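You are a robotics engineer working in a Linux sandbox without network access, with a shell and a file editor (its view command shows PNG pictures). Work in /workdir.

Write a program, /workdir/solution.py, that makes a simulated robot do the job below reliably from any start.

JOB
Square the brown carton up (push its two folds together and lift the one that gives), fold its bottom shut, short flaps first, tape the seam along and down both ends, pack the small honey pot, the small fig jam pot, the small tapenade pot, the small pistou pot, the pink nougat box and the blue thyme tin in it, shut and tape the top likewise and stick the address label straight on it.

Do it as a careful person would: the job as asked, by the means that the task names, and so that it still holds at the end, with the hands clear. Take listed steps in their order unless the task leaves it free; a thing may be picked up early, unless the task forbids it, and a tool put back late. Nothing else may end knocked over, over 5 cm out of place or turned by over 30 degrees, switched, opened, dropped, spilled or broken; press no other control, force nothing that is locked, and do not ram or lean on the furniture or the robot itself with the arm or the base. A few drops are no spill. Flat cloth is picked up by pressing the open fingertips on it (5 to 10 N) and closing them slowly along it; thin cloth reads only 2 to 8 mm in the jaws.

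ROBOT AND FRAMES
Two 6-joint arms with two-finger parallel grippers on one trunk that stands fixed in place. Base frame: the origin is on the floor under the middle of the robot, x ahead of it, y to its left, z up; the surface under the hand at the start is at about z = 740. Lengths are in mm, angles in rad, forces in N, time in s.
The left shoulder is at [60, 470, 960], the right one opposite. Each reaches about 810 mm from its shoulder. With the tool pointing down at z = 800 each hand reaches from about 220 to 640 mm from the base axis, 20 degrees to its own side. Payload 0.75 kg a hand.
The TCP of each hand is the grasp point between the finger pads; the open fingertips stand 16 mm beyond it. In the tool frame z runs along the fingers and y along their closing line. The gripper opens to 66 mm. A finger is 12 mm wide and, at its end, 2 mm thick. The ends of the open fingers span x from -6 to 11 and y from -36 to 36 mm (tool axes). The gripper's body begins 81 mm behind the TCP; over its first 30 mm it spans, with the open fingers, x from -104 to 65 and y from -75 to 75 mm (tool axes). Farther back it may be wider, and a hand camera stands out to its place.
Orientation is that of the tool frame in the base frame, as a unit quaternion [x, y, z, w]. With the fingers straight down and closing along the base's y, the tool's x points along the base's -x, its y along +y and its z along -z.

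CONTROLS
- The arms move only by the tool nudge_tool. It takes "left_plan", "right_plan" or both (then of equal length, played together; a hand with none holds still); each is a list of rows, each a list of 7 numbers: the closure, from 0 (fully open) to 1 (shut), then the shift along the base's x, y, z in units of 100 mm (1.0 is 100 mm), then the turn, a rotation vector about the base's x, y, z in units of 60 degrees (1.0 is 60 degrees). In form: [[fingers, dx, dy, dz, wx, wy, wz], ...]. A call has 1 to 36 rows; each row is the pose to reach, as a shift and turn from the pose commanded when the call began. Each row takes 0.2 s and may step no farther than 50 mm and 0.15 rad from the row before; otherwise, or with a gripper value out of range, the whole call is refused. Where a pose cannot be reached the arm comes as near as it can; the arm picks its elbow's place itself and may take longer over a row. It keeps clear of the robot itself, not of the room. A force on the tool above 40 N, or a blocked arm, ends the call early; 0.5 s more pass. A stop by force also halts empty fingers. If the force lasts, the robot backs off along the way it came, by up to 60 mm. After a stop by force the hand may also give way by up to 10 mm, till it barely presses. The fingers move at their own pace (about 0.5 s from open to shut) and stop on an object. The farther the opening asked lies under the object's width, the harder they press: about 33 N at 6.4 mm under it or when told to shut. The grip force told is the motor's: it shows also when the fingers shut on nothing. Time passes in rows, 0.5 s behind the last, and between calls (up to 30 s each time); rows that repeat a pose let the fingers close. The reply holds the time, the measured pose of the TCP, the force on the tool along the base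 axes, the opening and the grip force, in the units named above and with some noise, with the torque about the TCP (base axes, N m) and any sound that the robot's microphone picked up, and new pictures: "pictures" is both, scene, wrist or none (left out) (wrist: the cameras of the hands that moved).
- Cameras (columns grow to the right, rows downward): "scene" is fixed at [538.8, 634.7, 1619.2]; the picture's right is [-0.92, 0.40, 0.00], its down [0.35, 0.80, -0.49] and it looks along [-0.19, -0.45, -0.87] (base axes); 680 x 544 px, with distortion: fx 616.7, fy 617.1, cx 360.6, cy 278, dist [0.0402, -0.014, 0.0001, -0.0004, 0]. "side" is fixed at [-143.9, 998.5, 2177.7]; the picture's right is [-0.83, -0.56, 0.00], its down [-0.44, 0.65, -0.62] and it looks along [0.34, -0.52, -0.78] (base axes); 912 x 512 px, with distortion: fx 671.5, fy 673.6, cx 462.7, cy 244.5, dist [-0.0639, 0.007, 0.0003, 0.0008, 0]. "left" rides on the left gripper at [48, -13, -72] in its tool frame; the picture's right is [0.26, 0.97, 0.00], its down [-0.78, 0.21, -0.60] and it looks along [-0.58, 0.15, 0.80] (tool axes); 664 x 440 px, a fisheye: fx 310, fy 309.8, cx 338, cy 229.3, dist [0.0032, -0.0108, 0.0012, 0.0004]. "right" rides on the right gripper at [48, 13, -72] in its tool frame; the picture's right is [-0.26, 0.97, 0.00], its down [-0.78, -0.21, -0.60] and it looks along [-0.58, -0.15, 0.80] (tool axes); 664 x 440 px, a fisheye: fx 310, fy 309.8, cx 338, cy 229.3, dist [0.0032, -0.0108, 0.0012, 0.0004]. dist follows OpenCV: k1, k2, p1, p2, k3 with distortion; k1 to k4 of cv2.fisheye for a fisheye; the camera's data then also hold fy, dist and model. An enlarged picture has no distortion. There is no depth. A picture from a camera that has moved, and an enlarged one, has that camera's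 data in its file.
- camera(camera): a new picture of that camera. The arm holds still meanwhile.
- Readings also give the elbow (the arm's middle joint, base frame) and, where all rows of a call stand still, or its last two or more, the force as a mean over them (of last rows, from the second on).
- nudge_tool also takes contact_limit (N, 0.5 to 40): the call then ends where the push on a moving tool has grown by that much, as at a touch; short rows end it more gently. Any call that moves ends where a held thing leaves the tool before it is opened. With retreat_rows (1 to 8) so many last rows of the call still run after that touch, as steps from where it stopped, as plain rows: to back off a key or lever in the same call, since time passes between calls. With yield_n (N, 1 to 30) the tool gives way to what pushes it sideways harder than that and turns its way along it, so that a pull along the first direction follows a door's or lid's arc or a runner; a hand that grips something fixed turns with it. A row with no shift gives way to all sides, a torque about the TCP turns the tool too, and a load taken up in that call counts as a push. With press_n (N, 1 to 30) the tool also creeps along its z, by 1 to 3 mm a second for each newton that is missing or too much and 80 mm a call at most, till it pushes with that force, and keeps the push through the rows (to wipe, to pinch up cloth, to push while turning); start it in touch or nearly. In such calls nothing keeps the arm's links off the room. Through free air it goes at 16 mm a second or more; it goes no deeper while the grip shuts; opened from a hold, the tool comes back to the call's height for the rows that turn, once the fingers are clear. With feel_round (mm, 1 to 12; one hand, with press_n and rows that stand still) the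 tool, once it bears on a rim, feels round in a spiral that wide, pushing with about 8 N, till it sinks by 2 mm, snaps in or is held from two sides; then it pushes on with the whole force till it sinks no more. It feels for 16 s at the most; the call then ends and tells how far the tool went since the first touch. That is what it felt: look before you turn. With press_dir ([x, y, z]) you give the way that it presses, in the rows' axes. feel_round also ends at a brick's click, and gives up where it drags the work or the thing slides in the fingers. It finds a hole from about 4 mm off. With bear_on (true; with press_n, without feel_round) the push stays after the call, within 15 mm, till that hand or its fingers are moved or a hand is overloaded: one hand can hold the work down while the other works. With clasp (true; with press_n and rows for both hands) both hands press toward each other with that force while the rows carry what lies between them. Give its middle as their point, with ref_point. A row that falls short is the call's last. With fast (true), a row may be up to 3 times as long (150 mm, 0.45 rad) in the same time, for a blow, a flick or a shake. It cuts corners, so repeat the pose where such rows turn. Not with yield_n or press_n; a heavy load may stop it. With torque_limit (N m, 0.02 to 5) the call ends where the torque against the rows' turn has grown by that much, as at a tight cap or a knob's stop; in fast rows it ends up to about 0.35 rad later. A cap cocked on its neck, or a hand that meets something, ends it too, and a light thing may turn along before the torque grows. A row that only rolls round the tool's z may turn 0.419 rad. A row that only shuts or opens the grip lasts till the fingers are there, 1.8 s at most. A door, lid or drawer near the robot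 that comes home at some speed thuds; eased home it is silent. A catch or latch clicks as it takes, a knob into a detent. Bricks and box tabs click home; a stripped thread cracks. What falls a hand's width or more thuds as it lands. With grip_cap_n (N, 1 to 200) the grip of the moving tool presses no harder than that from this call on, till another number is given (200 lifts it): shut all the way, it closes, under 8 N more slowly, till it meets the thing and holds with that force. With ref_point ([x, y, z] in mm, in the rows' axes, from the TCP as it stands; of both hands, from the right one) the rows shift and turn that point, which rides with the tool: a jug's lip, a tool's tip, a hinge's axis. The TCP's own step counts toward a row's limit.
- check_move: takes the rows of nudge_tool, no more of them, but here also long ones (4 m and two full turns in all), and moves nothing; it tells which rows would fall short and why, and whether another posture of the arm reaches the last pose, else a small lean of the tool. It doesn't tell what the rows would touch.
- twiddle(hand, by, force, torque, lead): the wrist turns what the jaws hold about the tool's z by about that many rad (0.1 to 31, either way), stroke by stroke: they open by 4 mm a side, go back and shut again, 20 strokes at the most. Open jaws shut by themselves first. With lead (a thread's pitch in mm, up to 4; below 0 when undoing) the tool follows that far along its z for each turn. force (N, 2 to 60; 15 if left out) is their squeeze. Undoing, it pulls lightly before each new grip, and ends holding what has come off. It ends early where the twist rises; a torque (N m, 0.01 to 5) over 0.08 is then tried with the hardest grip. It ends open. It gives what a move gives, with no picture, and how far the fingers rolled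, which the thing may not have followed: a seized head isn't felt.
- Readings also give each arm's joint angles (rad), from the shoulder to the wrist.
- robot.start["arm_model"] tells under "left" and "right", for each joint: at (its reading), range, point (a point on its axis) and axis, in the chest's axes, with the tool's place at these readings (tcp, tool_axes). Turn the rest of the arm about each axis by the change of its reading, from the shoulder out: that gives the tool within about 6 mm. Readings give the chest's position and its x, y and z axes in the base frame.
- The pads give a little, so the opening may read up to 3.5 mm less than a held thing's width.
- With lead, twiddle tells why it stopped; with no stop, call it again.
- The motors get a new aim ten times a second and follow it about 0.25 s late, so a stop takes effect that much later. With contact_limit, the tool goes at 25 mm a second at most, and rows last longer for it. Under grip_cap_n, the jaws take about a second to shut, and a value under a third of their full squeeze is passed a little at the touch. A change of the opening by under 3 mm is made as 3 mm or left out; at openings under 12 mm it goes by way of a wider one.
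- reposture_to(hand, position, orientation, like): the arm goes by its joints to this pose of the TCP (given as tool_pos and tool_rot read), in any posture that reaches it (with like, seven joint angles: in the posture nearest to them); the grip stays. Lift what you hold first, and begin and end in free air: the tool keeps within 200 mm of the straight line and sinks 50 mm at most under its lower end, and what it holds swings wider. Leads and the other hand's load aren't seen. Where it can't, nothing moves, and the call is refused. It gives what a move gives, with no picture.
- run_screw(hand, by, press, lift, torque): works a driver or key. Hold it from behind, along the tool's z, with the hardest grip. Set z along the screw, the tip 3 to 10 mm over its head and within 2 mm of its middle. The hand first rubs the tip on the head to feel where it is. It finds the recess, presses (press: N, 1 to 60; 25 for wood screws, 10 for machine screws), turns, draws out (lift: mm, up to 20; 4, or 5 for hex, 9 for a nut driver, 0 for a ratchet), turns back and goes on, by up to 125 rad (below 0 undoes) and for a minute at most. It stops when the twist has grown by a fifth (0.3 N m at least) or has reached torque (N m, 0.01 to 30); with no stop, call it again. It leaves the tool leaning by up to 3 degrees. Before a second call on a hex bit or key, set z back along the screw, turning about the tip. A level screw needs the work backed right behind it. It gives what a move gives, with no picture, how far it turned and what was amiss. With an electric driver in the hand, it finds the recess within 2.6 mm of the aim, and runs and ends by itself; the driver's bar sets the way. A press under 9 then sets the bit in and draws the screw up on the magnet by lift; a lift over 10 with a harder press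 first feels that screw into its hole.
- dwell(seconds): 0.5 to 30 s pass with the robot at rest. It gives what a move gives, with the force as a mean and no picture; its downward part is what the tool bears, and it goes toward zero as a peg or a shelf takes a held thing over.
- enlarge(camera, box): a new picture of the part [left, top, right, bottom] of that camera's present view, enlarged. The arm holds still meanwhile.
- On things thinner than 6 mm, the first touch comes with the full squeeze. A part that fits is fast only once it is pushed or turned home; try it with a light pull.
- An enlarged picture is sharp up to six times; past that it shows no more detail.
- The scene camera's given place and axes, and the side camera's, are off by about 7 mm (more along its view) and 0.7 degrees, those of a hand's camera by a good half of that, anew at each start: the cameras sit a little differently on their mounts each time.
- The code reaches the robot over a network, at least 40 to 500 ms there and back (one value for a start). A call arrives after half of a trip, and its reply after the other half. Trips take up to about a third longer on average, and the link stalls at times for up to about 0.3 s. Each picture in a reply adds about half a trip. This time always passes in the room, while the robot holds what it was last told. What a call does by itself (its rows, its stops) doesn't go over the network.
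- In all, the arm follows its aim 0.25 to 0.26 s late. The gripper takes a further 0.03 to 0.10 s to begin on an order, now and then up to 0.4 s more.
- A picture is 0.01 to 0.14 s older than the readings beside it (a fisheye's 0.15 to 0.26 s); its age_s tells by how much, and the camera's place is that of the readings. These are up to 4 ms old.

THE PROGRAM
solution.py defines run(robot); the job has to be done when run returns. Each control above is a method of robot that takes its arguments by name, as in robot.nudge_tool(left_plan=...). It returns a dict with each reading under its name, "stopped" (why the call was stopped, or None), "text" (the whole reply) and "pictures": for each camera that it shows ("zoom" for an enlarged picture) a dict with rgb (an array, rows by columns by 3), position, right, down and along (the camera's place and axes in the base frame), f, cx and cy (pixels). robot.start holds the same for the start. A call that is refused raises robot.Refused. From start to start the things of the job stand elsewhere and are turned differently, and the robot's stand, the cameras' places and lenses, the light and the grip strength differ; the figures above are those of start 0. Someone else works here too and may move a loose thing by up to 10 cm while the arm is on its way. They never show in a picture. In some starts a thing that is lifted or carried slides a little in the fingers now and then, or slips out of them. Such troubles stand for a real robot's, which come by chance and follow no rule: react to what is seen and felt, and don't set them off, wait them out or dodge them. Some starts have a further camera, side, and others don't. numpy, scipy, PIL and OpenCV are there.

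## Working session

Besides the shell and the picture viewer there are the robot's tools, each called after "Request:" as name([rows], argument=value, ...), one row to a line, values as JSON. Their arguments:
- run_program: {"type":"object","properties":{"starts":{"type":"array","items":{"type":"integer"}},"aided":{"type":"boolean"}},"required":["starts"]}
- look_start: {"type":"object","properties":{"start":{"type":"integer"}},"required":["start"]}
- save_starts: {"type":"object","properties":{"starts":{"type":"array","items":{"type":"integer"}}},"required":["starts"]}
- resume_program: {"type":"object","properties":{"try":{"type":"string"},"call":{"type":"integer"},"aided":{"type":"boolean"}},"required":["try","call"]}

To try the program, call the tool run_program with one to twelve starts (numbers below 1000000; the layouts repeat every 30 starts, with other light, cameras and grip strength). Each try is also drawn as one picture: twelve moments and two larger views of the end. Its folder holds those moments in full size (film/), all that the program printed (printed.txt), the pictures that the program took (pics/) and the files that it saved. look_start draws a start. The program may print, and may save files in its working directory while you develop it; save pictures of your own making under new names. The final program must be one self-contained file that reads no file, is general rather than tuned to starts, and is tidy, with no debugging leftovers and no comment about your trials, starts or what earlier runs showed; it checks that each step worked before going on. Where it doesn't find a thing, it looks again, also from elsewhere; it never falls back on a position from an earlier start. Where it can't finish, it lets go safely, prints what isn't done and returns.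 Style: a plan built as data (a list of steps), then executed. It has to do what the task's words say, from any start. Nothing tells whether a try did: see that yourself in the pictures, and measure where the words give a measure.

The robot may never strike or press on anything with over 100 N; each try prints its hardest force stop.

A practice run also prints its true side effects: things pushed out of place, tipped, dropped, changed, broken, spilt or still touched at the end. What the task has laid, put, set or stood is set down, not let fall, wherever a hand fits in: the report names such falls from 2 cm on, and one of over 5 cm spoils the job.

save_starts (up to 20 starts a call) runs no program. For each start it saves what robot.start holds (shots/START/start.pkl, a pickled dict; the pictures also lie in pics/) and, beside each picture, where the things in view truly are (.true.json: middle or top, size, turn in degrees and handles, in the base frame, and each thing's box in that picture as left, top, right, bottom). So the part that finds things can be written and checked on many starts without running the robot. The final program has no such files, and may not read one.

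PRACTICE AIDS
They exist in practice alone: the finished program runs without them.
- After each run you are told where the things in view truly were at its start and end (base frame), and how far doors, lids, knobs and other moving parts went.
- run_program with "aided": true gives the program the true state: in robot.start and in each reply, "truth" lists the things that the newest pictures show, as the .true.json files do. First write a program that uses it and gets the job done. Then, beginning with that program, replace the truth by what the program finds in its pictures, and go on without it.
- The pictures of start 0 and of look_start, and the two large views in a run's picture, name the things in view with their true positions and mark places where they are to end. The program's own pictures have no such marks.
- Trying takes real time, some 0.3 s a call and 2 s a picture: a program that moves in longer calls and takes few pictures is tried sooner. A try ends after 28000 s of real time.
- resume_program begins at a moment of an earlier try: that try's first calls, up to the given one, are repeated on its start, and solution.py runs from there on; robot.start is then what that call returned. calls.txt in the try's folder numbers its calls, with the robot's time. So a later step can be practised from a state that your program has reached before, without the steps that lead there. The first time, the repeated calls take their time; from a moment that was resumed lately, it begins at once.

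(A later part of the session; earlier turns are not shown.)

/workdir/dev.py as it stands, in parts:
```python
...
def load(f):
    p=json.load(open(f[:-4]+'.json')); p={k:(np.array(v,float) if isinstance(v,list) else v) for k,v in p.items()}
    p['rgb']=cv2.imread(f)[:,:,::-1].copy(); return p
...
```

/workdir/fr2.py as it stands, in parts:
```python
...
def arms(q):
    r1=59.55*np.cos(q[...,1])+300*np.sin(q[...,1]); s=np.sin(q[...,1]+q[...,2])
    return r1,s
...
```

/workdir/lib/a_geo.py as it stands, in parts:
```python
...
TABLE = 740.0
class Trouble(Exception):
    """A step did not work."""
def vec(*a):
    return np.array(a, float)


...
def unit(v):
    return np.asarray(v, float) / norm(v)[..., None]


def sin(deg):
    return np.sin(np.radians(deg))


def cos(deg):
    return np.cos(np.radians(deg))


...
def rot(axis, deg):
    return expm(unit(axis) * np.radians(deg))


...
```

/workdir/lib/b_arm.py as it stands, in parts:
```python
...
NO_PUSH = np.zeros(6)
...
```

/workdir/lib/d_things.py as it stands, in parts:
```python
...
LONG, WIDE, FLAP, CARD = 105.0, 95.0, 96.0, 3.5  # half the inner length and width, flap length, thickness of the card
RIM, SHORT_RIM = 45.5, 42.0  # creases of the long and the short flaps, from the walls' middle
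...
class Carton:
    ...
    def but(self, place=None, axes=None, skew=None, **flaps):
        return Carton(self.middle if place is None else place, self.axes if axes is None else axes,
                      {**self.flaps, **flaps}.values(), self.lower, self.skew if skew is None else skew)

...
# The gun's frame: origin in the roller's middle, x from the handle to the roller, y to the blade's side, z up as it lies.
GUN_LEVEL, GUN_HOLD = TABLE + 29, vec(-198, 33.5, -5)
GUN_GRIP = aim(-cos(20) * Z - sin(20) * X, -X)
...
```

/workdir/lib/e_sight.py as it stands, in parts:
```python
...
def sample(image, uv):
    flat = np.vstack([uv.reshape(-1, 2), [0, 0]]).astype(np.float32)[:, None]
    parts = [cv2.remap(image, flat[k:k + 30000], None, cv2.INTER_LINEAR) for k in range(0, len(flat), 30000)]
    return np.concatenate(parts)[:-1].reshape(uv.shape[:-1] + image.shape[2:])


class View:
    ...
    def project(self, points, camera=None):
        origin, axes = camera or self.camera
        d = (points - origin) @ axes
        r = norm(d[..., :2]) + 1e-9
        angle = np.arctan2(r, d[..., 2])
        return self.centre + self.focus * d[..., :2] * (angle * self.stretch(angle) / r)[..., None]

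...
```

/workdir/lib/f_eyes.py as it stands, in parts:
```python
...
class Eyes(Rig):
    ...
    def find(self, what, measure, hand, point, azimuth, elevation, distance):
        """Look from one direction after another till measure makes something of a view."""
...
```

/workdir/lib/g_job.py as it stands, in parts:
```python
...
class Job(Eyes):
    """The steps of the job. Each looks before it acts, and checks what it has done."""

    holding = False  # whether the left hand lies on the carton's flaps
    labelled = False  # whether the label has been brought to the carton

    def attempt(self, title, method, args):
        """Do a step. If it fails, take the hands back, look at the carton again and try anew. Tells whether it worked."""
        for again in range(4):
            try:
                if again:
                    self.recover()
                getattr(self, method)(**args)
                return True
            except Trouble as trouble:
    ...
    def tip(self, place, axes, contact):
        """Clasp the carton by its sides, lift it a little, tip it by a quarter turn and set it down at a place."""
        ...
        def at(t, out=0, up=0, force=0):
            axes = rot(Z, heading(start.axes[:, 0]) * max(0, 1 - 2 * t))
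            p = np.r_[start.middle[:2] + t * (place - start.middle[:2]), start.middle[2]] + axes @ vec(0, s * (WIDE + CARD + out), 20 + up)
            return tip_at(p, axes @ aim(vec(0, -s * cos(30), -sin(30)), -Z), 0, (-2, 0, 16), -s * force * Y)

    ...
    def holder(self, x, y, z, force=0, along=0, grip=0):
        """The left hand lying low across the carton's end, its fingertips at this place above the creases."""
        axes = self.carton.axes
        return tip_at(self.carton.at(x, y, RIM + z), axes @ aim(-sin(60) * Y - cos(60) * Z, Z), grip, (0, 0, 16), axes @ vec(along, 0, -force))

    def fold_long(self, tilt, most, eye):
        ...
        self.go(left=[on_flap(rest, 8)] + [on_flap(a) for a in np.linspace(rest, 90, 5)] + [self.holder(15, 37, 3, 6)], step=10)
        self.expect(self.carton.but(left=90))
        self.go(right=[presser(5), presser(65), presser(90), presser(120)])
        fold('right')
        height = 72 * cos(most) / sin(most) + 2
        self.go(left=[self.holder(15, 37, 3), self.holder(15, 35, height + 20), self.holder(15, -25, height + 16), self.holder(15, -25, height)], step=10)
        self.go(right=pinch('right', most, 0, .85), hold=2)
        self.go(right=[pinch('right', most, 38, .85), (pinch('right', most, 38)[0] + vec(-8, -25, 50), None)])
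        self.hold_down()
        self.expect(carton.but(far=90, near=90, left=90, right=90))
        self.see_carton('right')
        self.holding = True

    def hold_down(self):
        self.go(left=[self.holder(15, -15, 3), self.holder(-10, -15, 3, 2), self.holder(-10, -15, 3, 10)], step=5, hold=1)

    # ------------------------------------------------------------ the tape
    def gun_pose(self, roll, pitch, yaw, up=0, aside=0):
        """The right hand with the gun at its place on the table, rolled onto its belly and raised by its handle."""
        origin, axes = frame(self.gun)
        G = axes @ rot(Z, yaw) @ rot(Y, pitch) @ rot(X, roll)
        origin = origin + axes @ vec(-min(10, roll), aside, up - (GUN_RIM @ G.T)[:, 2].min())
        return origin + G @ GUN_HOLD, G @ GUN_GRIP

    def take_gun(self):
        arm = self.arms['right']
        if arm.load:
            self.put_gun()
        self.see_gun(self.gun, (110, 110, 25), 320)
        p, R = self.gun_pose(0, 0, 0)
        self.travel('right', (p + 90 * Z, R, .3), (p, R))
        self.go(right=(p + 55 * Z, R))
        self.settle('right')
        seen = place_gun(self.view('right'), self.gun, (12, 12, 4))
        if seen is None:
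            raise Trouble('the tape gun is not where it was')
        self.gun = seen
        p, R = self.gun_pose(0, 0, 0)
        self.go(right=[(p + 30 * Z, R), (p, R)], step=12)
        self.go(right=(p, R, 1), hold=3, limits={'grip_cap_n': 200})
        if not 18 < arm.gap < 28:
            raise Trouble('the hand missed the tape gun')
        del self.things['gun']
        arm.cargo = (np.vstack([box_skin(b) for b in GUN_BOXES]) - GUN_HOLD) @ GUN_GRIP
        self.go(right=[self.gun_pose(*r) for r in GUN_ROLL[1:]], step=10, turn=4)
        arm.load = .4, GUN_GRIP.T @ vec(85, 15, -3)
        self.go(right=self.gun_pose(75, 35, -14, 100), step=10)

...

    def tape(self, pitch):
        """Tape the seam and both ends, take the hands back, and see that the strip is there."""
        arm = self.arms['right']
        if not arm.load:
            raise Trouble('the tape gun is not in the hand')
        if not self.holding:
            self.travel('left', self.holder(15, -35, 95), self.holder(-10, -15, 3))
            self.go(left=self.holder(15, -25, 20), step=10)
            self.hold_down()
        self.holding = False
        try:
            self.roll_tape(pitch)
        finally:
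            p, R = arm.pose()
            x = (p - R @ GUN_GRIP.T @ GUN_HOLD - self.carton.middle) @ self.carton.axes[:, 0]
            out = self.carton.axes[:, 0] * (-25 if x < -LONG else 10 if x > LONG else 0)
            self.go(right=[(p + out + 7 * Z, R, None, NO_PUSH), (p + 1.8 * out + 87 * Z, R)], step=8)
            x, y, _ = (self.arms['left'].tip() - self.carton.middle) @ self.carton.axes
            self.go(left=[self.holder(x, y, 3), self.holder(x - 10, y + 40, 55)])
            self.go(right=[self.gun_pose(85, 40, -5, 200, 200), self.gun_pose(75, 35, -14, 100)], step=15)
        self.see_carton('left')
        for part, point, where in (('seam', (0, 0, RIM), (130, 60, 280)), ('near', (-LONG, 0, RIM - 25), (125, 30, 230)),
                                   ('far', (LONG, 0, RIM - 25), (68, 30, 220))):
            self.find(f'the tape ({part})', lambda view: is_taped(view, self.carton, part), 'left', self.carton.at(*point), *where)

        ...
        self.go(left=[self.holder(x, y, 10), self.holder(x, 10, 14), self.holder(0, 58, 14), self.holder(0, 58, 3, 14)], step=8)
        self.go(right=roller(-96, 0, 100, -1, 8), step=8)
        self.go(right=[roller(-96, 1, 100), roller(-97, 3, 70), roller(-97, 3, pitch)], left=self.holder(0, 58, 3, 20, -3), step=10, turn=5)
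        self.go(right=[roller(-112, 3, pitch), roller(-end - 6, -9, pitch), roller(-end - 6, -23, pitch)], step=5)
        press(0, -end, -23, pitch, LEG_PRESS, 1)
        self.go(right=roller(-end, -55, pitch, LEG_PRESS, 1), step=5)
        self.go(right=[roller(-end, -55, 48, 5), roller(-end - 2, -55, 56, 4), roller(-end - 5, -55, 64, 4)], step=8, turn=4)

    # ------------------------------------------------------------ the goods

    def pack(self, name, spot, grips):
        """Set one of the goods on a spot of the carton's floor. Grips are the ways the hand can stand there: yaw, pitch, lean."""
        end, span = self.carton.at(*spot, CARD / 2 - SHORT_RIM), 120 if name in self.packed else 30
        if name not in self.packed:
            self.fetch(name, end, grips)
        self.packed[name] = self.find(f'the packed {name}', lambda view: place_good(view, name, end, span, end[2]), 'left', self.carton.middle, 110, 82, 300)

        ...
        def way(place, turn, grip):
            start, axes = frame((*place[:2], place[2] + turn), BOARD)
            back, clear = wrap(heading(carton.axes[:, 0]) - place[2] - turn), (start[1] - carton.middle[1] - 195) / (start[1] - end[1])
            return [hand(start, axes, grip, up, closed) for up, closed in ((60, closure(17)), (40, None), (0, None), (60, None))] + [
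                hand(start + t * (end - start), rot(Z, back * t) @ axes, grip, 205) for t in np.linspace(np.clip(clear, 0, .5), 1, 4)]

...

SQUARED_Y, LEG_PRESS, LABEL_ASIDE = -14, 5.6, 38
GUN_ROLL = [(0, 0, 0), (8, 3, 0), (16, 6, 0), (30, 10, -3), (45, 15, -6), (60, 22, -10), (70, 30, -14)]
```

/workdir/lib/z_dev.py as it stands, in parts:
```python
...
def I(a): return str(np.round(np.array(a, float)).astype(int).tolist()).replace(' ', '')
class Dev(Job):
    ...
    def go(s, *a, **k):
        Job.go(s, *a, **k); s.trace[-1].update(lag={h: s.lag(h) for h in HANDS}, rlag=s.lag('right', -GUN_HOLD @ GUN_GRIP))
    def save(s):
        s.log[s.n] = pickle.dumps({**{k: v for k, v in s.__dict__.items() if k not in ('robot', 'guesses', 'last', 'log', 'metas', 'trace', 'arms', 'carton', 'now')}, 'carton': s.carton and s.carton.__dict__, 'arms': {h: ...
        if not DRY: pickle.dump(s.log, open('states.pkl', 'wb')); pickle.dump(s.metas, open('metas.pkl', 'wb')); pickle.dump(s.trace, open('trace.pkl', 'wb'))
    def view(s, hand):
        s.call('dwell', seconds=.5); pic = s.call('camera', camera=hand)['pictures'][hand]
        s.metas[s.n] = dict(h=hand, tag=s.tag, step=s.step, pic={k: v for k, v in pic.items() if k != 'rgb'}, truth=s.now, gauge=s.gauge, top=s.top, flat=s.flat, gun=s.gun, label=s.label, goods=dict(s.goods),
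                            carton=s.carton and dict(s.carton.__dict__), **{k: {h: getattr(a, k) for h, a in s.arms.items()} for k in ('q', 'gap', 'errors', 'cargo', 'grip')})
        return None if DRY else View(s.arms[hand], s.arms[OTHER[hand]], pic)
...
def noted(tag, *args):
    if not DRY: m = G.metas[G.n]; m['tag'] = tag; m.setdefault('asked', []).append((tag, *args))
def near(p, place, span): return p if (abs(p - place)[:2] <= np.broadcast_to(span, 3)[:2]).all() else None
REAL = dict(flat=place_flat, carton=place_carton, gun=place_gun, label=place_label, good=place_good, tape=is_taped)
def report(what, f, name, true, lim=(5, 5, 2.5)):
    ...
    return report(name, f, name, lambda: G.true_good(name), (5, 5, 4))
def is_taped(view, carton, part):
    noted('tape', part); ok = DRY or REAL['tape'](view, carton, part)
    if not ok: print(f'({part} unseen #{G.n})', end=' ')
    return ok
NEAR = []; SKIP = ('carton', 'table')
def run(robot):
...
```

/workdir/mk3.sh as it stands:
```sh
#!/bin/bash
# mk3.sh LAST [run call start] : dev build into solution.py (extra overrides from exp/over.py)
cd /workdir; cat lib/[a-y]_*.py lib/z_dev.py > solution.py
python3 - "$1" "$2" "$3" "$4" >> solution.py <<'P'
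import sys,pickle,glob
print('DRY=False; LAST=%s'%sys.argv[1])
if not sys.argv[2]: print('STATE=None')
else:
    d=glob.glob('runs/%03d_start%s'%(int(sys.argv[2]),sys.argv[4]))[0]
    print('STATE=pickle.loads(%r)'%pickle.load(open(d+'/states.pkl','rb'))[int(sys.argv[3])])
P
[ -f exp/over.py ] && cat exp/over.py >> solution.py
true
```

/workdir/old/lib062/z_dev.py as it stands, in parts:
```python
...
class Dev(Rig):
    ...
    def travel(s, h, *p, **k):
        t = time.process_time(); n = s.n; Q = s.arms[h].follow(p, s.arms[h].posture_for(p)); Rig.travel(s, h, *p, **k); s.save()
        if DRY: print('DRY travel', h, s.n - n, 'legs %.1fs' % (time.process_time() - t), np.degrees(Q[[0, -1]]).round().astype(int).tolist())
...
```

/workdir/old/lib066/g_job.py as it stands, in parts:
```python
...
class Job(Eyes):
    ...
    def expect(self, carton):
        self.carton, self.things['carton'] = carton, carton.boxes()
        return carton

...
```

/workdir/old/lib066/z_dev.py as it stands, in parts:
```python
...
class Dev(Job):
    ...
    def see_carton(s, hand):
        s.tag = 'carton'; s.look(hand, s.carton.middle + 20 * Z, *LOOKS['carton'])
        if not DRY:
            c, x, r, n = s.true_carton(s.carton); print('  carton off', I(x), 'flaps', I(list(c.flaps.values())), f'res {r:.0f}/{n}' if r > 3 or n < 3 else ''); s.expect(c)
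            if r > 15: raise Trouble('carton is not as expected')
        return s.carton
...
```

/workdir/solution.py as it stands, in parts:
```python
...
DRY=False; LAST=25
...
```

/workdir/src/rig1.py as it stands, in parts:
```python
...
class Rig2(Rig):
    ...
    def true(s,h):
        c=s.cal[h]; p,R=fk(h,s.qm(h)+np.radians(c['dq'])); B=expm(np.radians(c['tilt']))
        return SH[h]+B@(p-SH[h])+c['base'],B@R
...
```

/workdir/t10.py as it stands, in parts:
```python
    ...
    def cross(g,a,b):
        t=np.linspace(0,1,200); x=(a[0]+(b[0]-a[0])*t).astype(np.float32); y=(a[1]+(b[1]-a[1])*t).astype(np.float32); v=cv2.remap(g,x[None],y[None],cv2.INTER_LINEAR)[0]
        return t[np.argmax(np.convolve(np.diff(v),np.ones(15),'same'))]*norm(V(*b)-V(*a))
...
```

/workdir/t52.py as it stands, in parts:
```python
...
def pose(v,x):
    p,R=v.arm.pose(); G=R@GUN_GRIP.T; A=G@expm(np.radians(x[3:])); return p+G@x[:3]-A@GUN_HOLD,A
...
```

View /workdir/v/a.png

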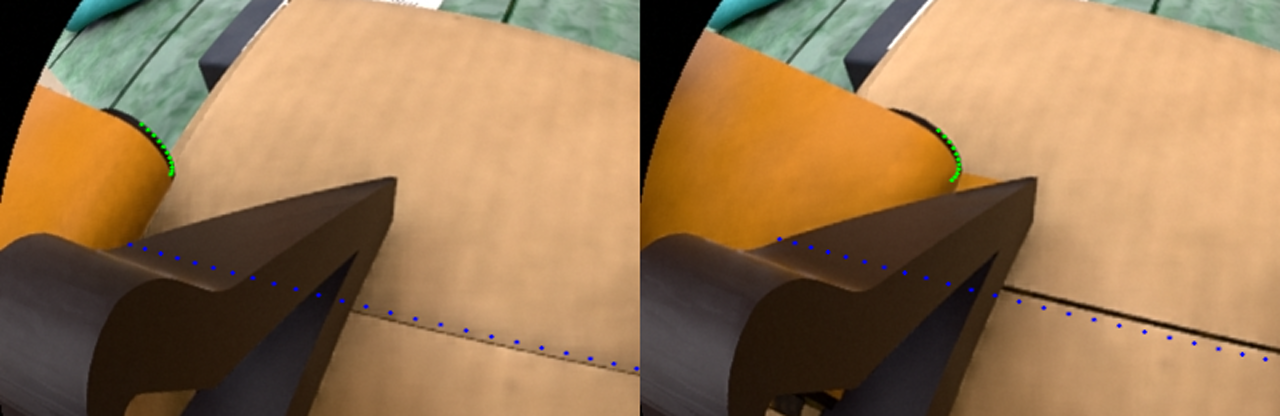

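```bash
cd /workdir && python3 - <<'E'
import re
s=open('lib/g_job.py').read()
a=s.index('    def tape(self, pitch):'); b=s.index('    # ------------------------------------------------------------ the goods')
new='''    def roller(self, x, z, pitch, along=0, down=0):
        """The right hand with the gun's roller at this place on the seam, where it pushes along it and down.
        Under load the gun twists, nods and slides in the grip, and the hand makes up for that."""
        G = self.carton.axes @ rot(Y, pitch) @ rot(X, 90)
        reach, force = -G @ GUN_HOLD, self.carton.axes @ vec(along, 0, -down)
        torque = np.cross(reach, force) / 1000
        moment = (torque + np.cross(G @ vec(85, 15, 0), 3.9 * Z) / 1000) @ G[:, 2]
        twist = np.sign(moment) * np.interp(abs(moment), (0, .5, .8, 1.1), (0, 1.5, 9.5, 14))
        return (self.carton.at(x, 0, RIM + 2 + ROLLER + z) - reach - self.slid * G[:, 0],
                G @ rot(Z, twist) @ rot(Y, -self.nod) @ GUN_GRIP, None, np.r_[force, torque])

    def tape(self, pitch):
        """Tape the seam and both ends, take the hands back, and see that the strip is there."""
        arm = self.arms['right']
        if self.nod or not arm.load:
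            self.take_gun()
        if not self.holding:
            self.travel('left', self.holder(12, -40, 110), self.holder(12, -15, 3))
            self.go(left=self.holder(12, -40, 70), step=10)
            self.hold_down()
        self.holding, self.guesses = False, [self.carton.but(left=53, right=53)]
        try:
            self.roll_tape(pitch)
        finally:
            p, R = arm.pose()
            x = (p - R @ GUN_GRIP.T @ GUN_HOLD - self.carton.middle) @ self.carton.axes[:, 0]
            out = -25 if x < -LONG else 10 if x > LONG else 0
            self.go(right=[(p + self.carton.axes @ vec(out, 0, 7), R, None, NO_PUSH), self.roller(x + 1.8 * out, 32, np.interp(x, (-100, 0), (60, 90))),
                           self.roller(min(x + 1.8 * out, 80), 100, 55)], step=8)
            x, y, _ = (self.arms['left'].tip() - self.carton.middle) @ self.carton.axes
            self.go(left=[self.holder(x, y, 3), self.holder(x - 10, y + 40, 70)])
            self.go(right=[self.gun_pose(85, 40, -5, 260, 170), self.gun_pose(75, 35, -14, 100)], step=15)
        if min(self.see_carton('left').flaps.values()) < 90:
            raise Trouble('the flaps have sprung open')
        for part, point, where in (('seam', (0, 0, RIM), (130, 60, 280)), ('near', (-LONG, 0, RIM - 25), (125, 30, 230)),
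                                   ('far', (LONG, 0, RIM - 25), (68, 30, 220))):
            self.find(f'the tape ({part})', lambda view: is_taped(view, self.carton, part), 'left', self.carton.at(*point), *where)

    def roll_tape(self, pitch):
        """Roll a strip up the far end, along the seam and down the near end, and cut it there, while the left hand holds
        the flaps down. On the near end the gun stands at this pitch."""
        carton, end, squeeze = self.carton, LONG + CARD + ROLLER, self.last['right_grasp_force']
        off = np.zeros(2)

        def roller(x, z, *more):
            return self.roller(x + off[0], z + off[1], *more)

        def lag():
            return self.lag('right', -GUN_HOLD @ GUN_GRIP) @ carton.axes

        def press(way, x, z, pitch, along, down, nod=0):
            """Press the roller this way on a face, and note how far from its expected place that is met."""
            touch = roller(x, z, pitch)
            self.nod += nod
            self.go(right=[touch, roller(x, z, pitch, along, down)], step=5, turn=3)
            if lag() @ way > 13:
                raise Trouble('the roller slipped off the carton')
            off[:] += np.clip(lag() @ way, -12, 12) * way[::2]
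            self.go(right=roller(x, z, pitch, along, down), step=5)

        x, y, _ = (self.arms['left'].tip() - carton.middle) @ carton.axes
        self.go(left=self.holder(x, y, 3, 19, 3))
        self.go(right=[roller(end + 28, 28, 70), roller(end + 10, -53, 92)], step=20, turn=4)
        press(-X, end, -53, 92, -LEG_PRESS, 0)
        self.go(right=roller(end, -12, 92, -LEG_PRESS), step=5)
        off[0], self.nod, self.slid = 0, 3, 5
        self.go(right=[roller(end - 8, -17, 96), roller(end - 8, 14, 100), roller(LANDING, 14, 100)], step=6, turn=3)
        press(-Z, LANDING, 0, 100, -1, 8)
        aside = roller_aside(self.view('left'), carton, LANDING) - lag()[1]
        self.nod += np.degrees(aside / -GUN_HOLD[0])
        if abs(aside) > 5:
            self.go(right=[roller(LANDING, 5, 100), roller(LANDING, 0, 100), roller(LANDING, 0, 100, -1, 8)], step=5)
        self.go(left=[self.holder(x, y, 10), self.holder(x, 10, 14), self.holder(0, 58, 14), self.holder(0, 58, 3, 14)], step=8)
        self.go(right=roller(-TOP_END, 0, 100, -1, 8), step=8)
        self.go(right=[roller(-TOP_END, 1, 100), roller(-97, 3, 70), roller(-97, 3, pitch)], left=self.holder(0, 58, 3, 20, -3), step=10, turn=5)
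        self.go(right=[roller(-112, 3, pitch), roller(-end - 6, -9, pitch), roller(-end - 6, -LEG_START, pitch)], step=5)
        off[1] -= np.clip(lag()[2], 0, 8)
        press(X, -end, -LEG_START, pitch, LEG_PRESS, 1, 4.3 + .37 * (28 - squeeze))
        self.go(right=roller(-end, -53, pitch, LEG_PRESS, 1), step=5)
        self.go(right=[roller(-end, -53, 48, 5), roller(-end - 2, -53, 56, 4), roller(-end - 5, -53, 64, 4)], step=8, turn=4)

'''
s=s[:a]+new+s[b:]
s=s.replace("self.go(left=[self.holder(15, -15, 3), self.holder(-10, -15, 3, 2), self.holder(-10, -15, 3, 10)], step=5, hold=1)\n","self.go(left=[self.holder(12, -15, 3), self.holder(12, -15, 3, 10)], step=5, hold=1)\n        self.expect(self.carton.but(far=90, near=90, left=90, right=90))\n")
s=s.replace("        self.hold_down()\n        self.expect(carton.but(far=90, near=90, left=90, right=90))\n","        self.hold_down()\n")
s=s.replace("        del self.things['gun']\n","        del self.things['gun']\n        self.nod = self.slid = 0\n")
s=s.replace("    labelled = False  # whether the label has been brought to the carton\n","    labelled = False  # whether the label has been brought to the carton\n    nod = slid = 0  # how far the tape gun has turned and slid in the grip\n")
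s=s.replace("SQUARED_Y, LEG_PRESS, LABEL_ASIDE = -14, 5.6, 38\n","SQUARED_Y, LEG_PRESS, LABEL_ASIDE = -14, 5.6, 38\nLANDING, TOP_END, LEG_START = 91, 93, 25\n")
open('lib/g_job.py','w').write(s)
s=open('lib/d_things.py').read()
s=s.replace("GUN_LEVEL, GUN_HOLD = TABLE + 29, vec(-198, 33.5, -5)","GUN_LEVEL, GUN_HOLD, ROLLER = TABLE + 29, vec(-198, 33.5, -5), 12")
open('lib/d_things.py','w').write(s)
s=open('lib/e_view.py').read()
s=s.replace('''def is_taped(''','''def roller_aside(view, carton, x):
    """How far the gun's roller on the carton lies beside the seam, by its black rim; 0 if that is not seen."""
    arc = np.array([(-12.3 * cos(a), -25, RIM + 2 + ROLLER + 12.3 * sin(a)) for a in range(-32, 65, 8)])
    grid = np.stack(np.meshgrid(x + np.arange(-14, 14.1, .7), np.arange(-25, 25.1, .7), 0), -1).reshape(-1, 1, 3)
    light = np.log(view.rgb[..., 0] + 12)
    inner, rim, outer = (sample(light, view.project(carton.middle + (grid + arc + y * Y) @ carton.axes.T)) for y in (3.5, 0, -4))
    score = np.clip(np.minimum(inner, outer) - rim, -.2, .8).mean(1)
    roller_aside.score = score.max(), grid[score.argmax(), 0]
    return grid[score.argmax(), 0, 1] if score.max() > .2 else 0


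def is_taped(''')
open('lib/e_view.py','w').write(s)
s=open('lib/z_dev.py').read()
s=s.replace("tape=is_taped)","tape=is_taped, aside=roller_aside)")
s=s.replace("NEAR = []; SKIP",'''def roller_aside(view, carton, x):
    noted('roller', x)
    if DRY: return 6
    y = REAL['aside'](view, carton, x); sc, p = roller_aside.score; k = G.now.get('red tape gun'); t = ''
    if k:
        R = G.arms['right'].pose()[1] @ GUN_GRIP.T; h = G.point(k['handles'][0]); d = unit(G.point(k['centre']) - h); w = unit(R[:, 2] - d * (R[:, 2] @ d)); u = rot(w, -10.36) @ d
        t = I((h + 234.5 * u - 33.5 * np.cross(w, u) - carton.at(0, 0, RIM + 14)) @ carton.axes)
    print(f'roller{I(p[:2])}{t}{sc:.2f}', end=' '); return y
NEAR = []; SKIP''')
open('lib/z_dev.py','w').write(s)
E
cat dry3.py; export OMP_NUM_THREADS=1; ./mk3.sh 99; time python3 dry3.py 3 11
```

```text
# dry run of solution.py on a kinematic mock: dry3.py starts... ; summary of near misses
import os,sys,pickle,io,contextlib,glob,json,time
from multiprocessing import Pool
src=open('/workdir/solution.py').read(); os.makedirs('/tmp/dry',exist_ok=True); os.chdir('/tmp/dry')
def one(SN):
    s0=pickle.load(open(f'/workdir/shots/{SN%30}/start.pkl','rb')); LAY={t['name']:t for f in glob.glob(f'/workdir/shots/{SN%30}/pics/*.true.json') for t in json.load(open(f))['things']}
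    G={'SN':SN}; exec(compile(src,'/workdir/solution.py','exec'),G); G['DRY']=True; globals().update({k:v for k,v in G.items() if not k.startswith('__')})
    class Mock:
        Refused=ValueError
        def __init__(m):
            m.start=dict(s0); S=STATE or {}; m.start['truth']=list((S.get('known') or LAY).values()); m.t=0; m.a={h:Arm(h) for h in HANDS}
            if S: m.c={h:S['arms'][h]['command'] for h in HANDS}; near={h:S['arms'][h]['q'] for h in HANDS}
            else: m.c={h:(V(*s0[h+'_tool_pos']),Rotation.from_quat(s0[h+'_tool_rot']).as_matrix()) for h in HANDS}; near={h:V(0,0,0,0,1,0) for h in HANDS}
            m.q={h:m.a[h].read_joints(*m.c[h],near[h]) for h in HANDS}; m.g={h:66 for h in HANDS}; m.start.update(m.r()); m.dev=None
        def r(m,**k):
            o={'stopped':None,'text':'','clock':m.t,'truth':m.start['truth'],'pictures':{**s0['pictures'],'zoom':s0['pictures']['scene']}}
            d=getattr(m,'dev',None)
            for h in HANDS:
                q=2*m.q[h]-(d.arms[h].lead(m.q[h],d.arms[h].push) if d else m.a[h].lead(m.q[h])); p,R=m.a[h].read_pose(q); gap=m.g[h]
                if d and gap<1:
                    _,me,ar=PLAN[d.step]
                    if me=='pack': gap=GOODS[ar['name']][1]-2
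                    if me in ("swing","fold_long"): gap=2.3
                    if h=='right' and me in('take_gun','tape','put_gun'): gap=22
                o.update({h+'_tool_pos':p,h+'_tool_rot':Rotation.from_matrix(R).as_quat(),h+'_joint angles':np.insert(q,2,0),h+'_ft_force':[0,0,0],h+'_ft_torque':[0,0,0],h+'_finger_gap':gap,h+'_grasp_force':0})
            return o
        def nudge_tool(m,**k):
            m.dev=sys._getframe(1).f_locals['self']
            for h in HANDS:
                if h+'_plan' in k:
                    p,R=m.c[h]
                    for w in k[h+'_plan']:
                        c=(p+100*V(*w[1:4]),expm(np.radians(60)*V(*w[4:]))@R)
                        if norm(c[0]-m.c[h][0])>50 or norm(logm(c[1]@m.c[h][1].T))>.15: print('DRY REFUSED row too long',h,c[0])
                        m.c[h]=c; m.q[h]=m.a[h].read_joints(*m.c[h],m.q[h]); m.g[h]=66*(1-w[0])
            m.t+=.9+.2*len(k.get('left_plan') or k['right_plan']); return m.r()
        def reposture_to(m,hand,position,orientation,like):
            m.dev=sys._getframe(1).f_locals['self']
            m.c[hand]=(V(*position),Rotation.from_quat(orientation).as_matrix()); m.q[hand]=m.a[hand].read_joints(*m.c[hand],np.delete(like,2)); m.t+=2.5; return m.r()
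        def __getattr__(m,n):
            if n=='dev': raise AttributeError
            return lambda **k:m.r()
    b=io.StringIO(); t=time.time()
    try:
        with contextlib.redirect_stdout(b): M=Mock(); run(M)
    except Exception:
        import traceback; b.write('DRY '+traceback.format_exc()[-700:].replace('\n','\nDRY '))
    return SN,[l[4:200] for l in b.getvalue().split('\n') if l.startswith('DRY')],G['NEAR'],M.t,time.time()-t
if __name__=='__main__':
    S=[int(a) for a in sys.argv[1:]] or range(30); W={}
    with Pool(2) as p: R=p.map(one,S,1)
    pickle.dump(R,open('/tmp/dry/out.pkl','wb'))
    print('sim %.0f s, cpu %.0f s'%(R[0][3],R[0][4]))
    for s,lines,near,_,_ in R:
        for l in lines: print(s,l)
        for step,h,name,d,n,more in near: w=W.setdefault((step,h,name),{}); w[s]=min(w.get(s,(99,)),(d,n,more))
    for k in sorted(W):
        w=sorted(W[k].items(),key=lambda x:x[1]); print(*k,len(w),' '.join(f'{s}:{d[0]}' for s,d in w[:5]),'#%d'%w[0][1][1],w[0][1][2])
sim 448 s, cpu 19 s
3 TROUBLE 9 186
11 TROUBLE 9 186
9 r card 2 3:-1 11:-1 #133 
real	0m19.369s
user	0m37.409s
sys	0m0.436s
```

```bash
cd /workdir && sed -i "s/h+'_grasp_force':0/h+'_grasp_force':28/; s/if l.startswith('DRY')\]/if l.startswith('DRY')]+[l[l.index('Could'):][:150] for l in b.getvalue().split('\\\\n') if 'Could' in l]/" dry3.py && export OMP_NUM_THREADS=1; python3 dry3.py 3 11
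```

```text
sim 448 s, cpu 18 s
3 TROUBLE 9 186
3 Could not tape the bottom: the roller slipped off the carton.
3 Could not tape the bottom: the roller slipped off the carton.
3 Could not tape the bottom: the roller slipped off the carton.
3 Could not tape the bottom: the roller slipped off the carton.
11 TROUBLE 9 186
11 Could not tape the bottom: the roller slipped off the carton.
11 Could not tape the bottom: the roller slipped off the carton.
11 Could not tape the bottom: the roller slipped off the carton.
11 Could not tape the bottom: the roller slipped off the carton.
9 r card 2 3:-1 11:-1 #133 
```

```bash
cd /workdir && python3 - <<'E'
s=open('lib/z_dev.py').read()
s=s.replace("    def save(s):","    def lag(s, *a): return np.zeros(3) if DRY else Job.lag(s, *a)\n    def save(s):")
open('lib/z_dev.py','w').write(s)
import json,glob
for n in range(30):
    L={t['name']:t for f in glob.glob(f'shots/{n}/pics/*.true.json') for t in json.load(open(f))['things']}
    for k,t in L.items():
        if 'leaflet' in k or 'instr' in k or k.endswith(' card'): print(n,[round(v) for v in t['centre']],[round(v) for v in t['size']],round(t['yaw']),end=' | ')
E
export OMP_NUM_THREADS=1; ./mk3.sh 99; python3 dry3.py 3 11
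```

```text
sim 940 s, cpu 27 s
9 r card 2 3:-1 11:-1 #133 
19 l board 2 11:2 3:2 #302 
20 l board 2 11:8 3:8 #323 
21 l LIMIT 2 11:0 3:0 #341 [[33,47,41,17,81,32],[33,47,48,17,75,30]]
23 r stand 2 11:7 3:7 #386 
25 r card 2 11:-4 3:-4 #410 
27 r feeder 2 11:-1 3:-1 #456 
27 r stand 2 11:-1 3:-1 #470 
```

```bash
cd /workdir && python3 - <<'E'
import json,glob
names=set()
for n in range(30):
    L={t['name']:t for f in glob.glob(f'shots/{n}/pics/*.true.json') for t in json.load(open(f))['things']}
    names|=set(L)
print([n for n in names if 'carton' not in n])
E
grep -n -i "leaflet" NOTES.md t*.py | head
```

```text
['blue thyme tin', 'small fig jam pot', 'address label', 'pink nougat box', 'small honey pot', 'small tapenade pot', 'small pistou pot', 'preserves board']
```

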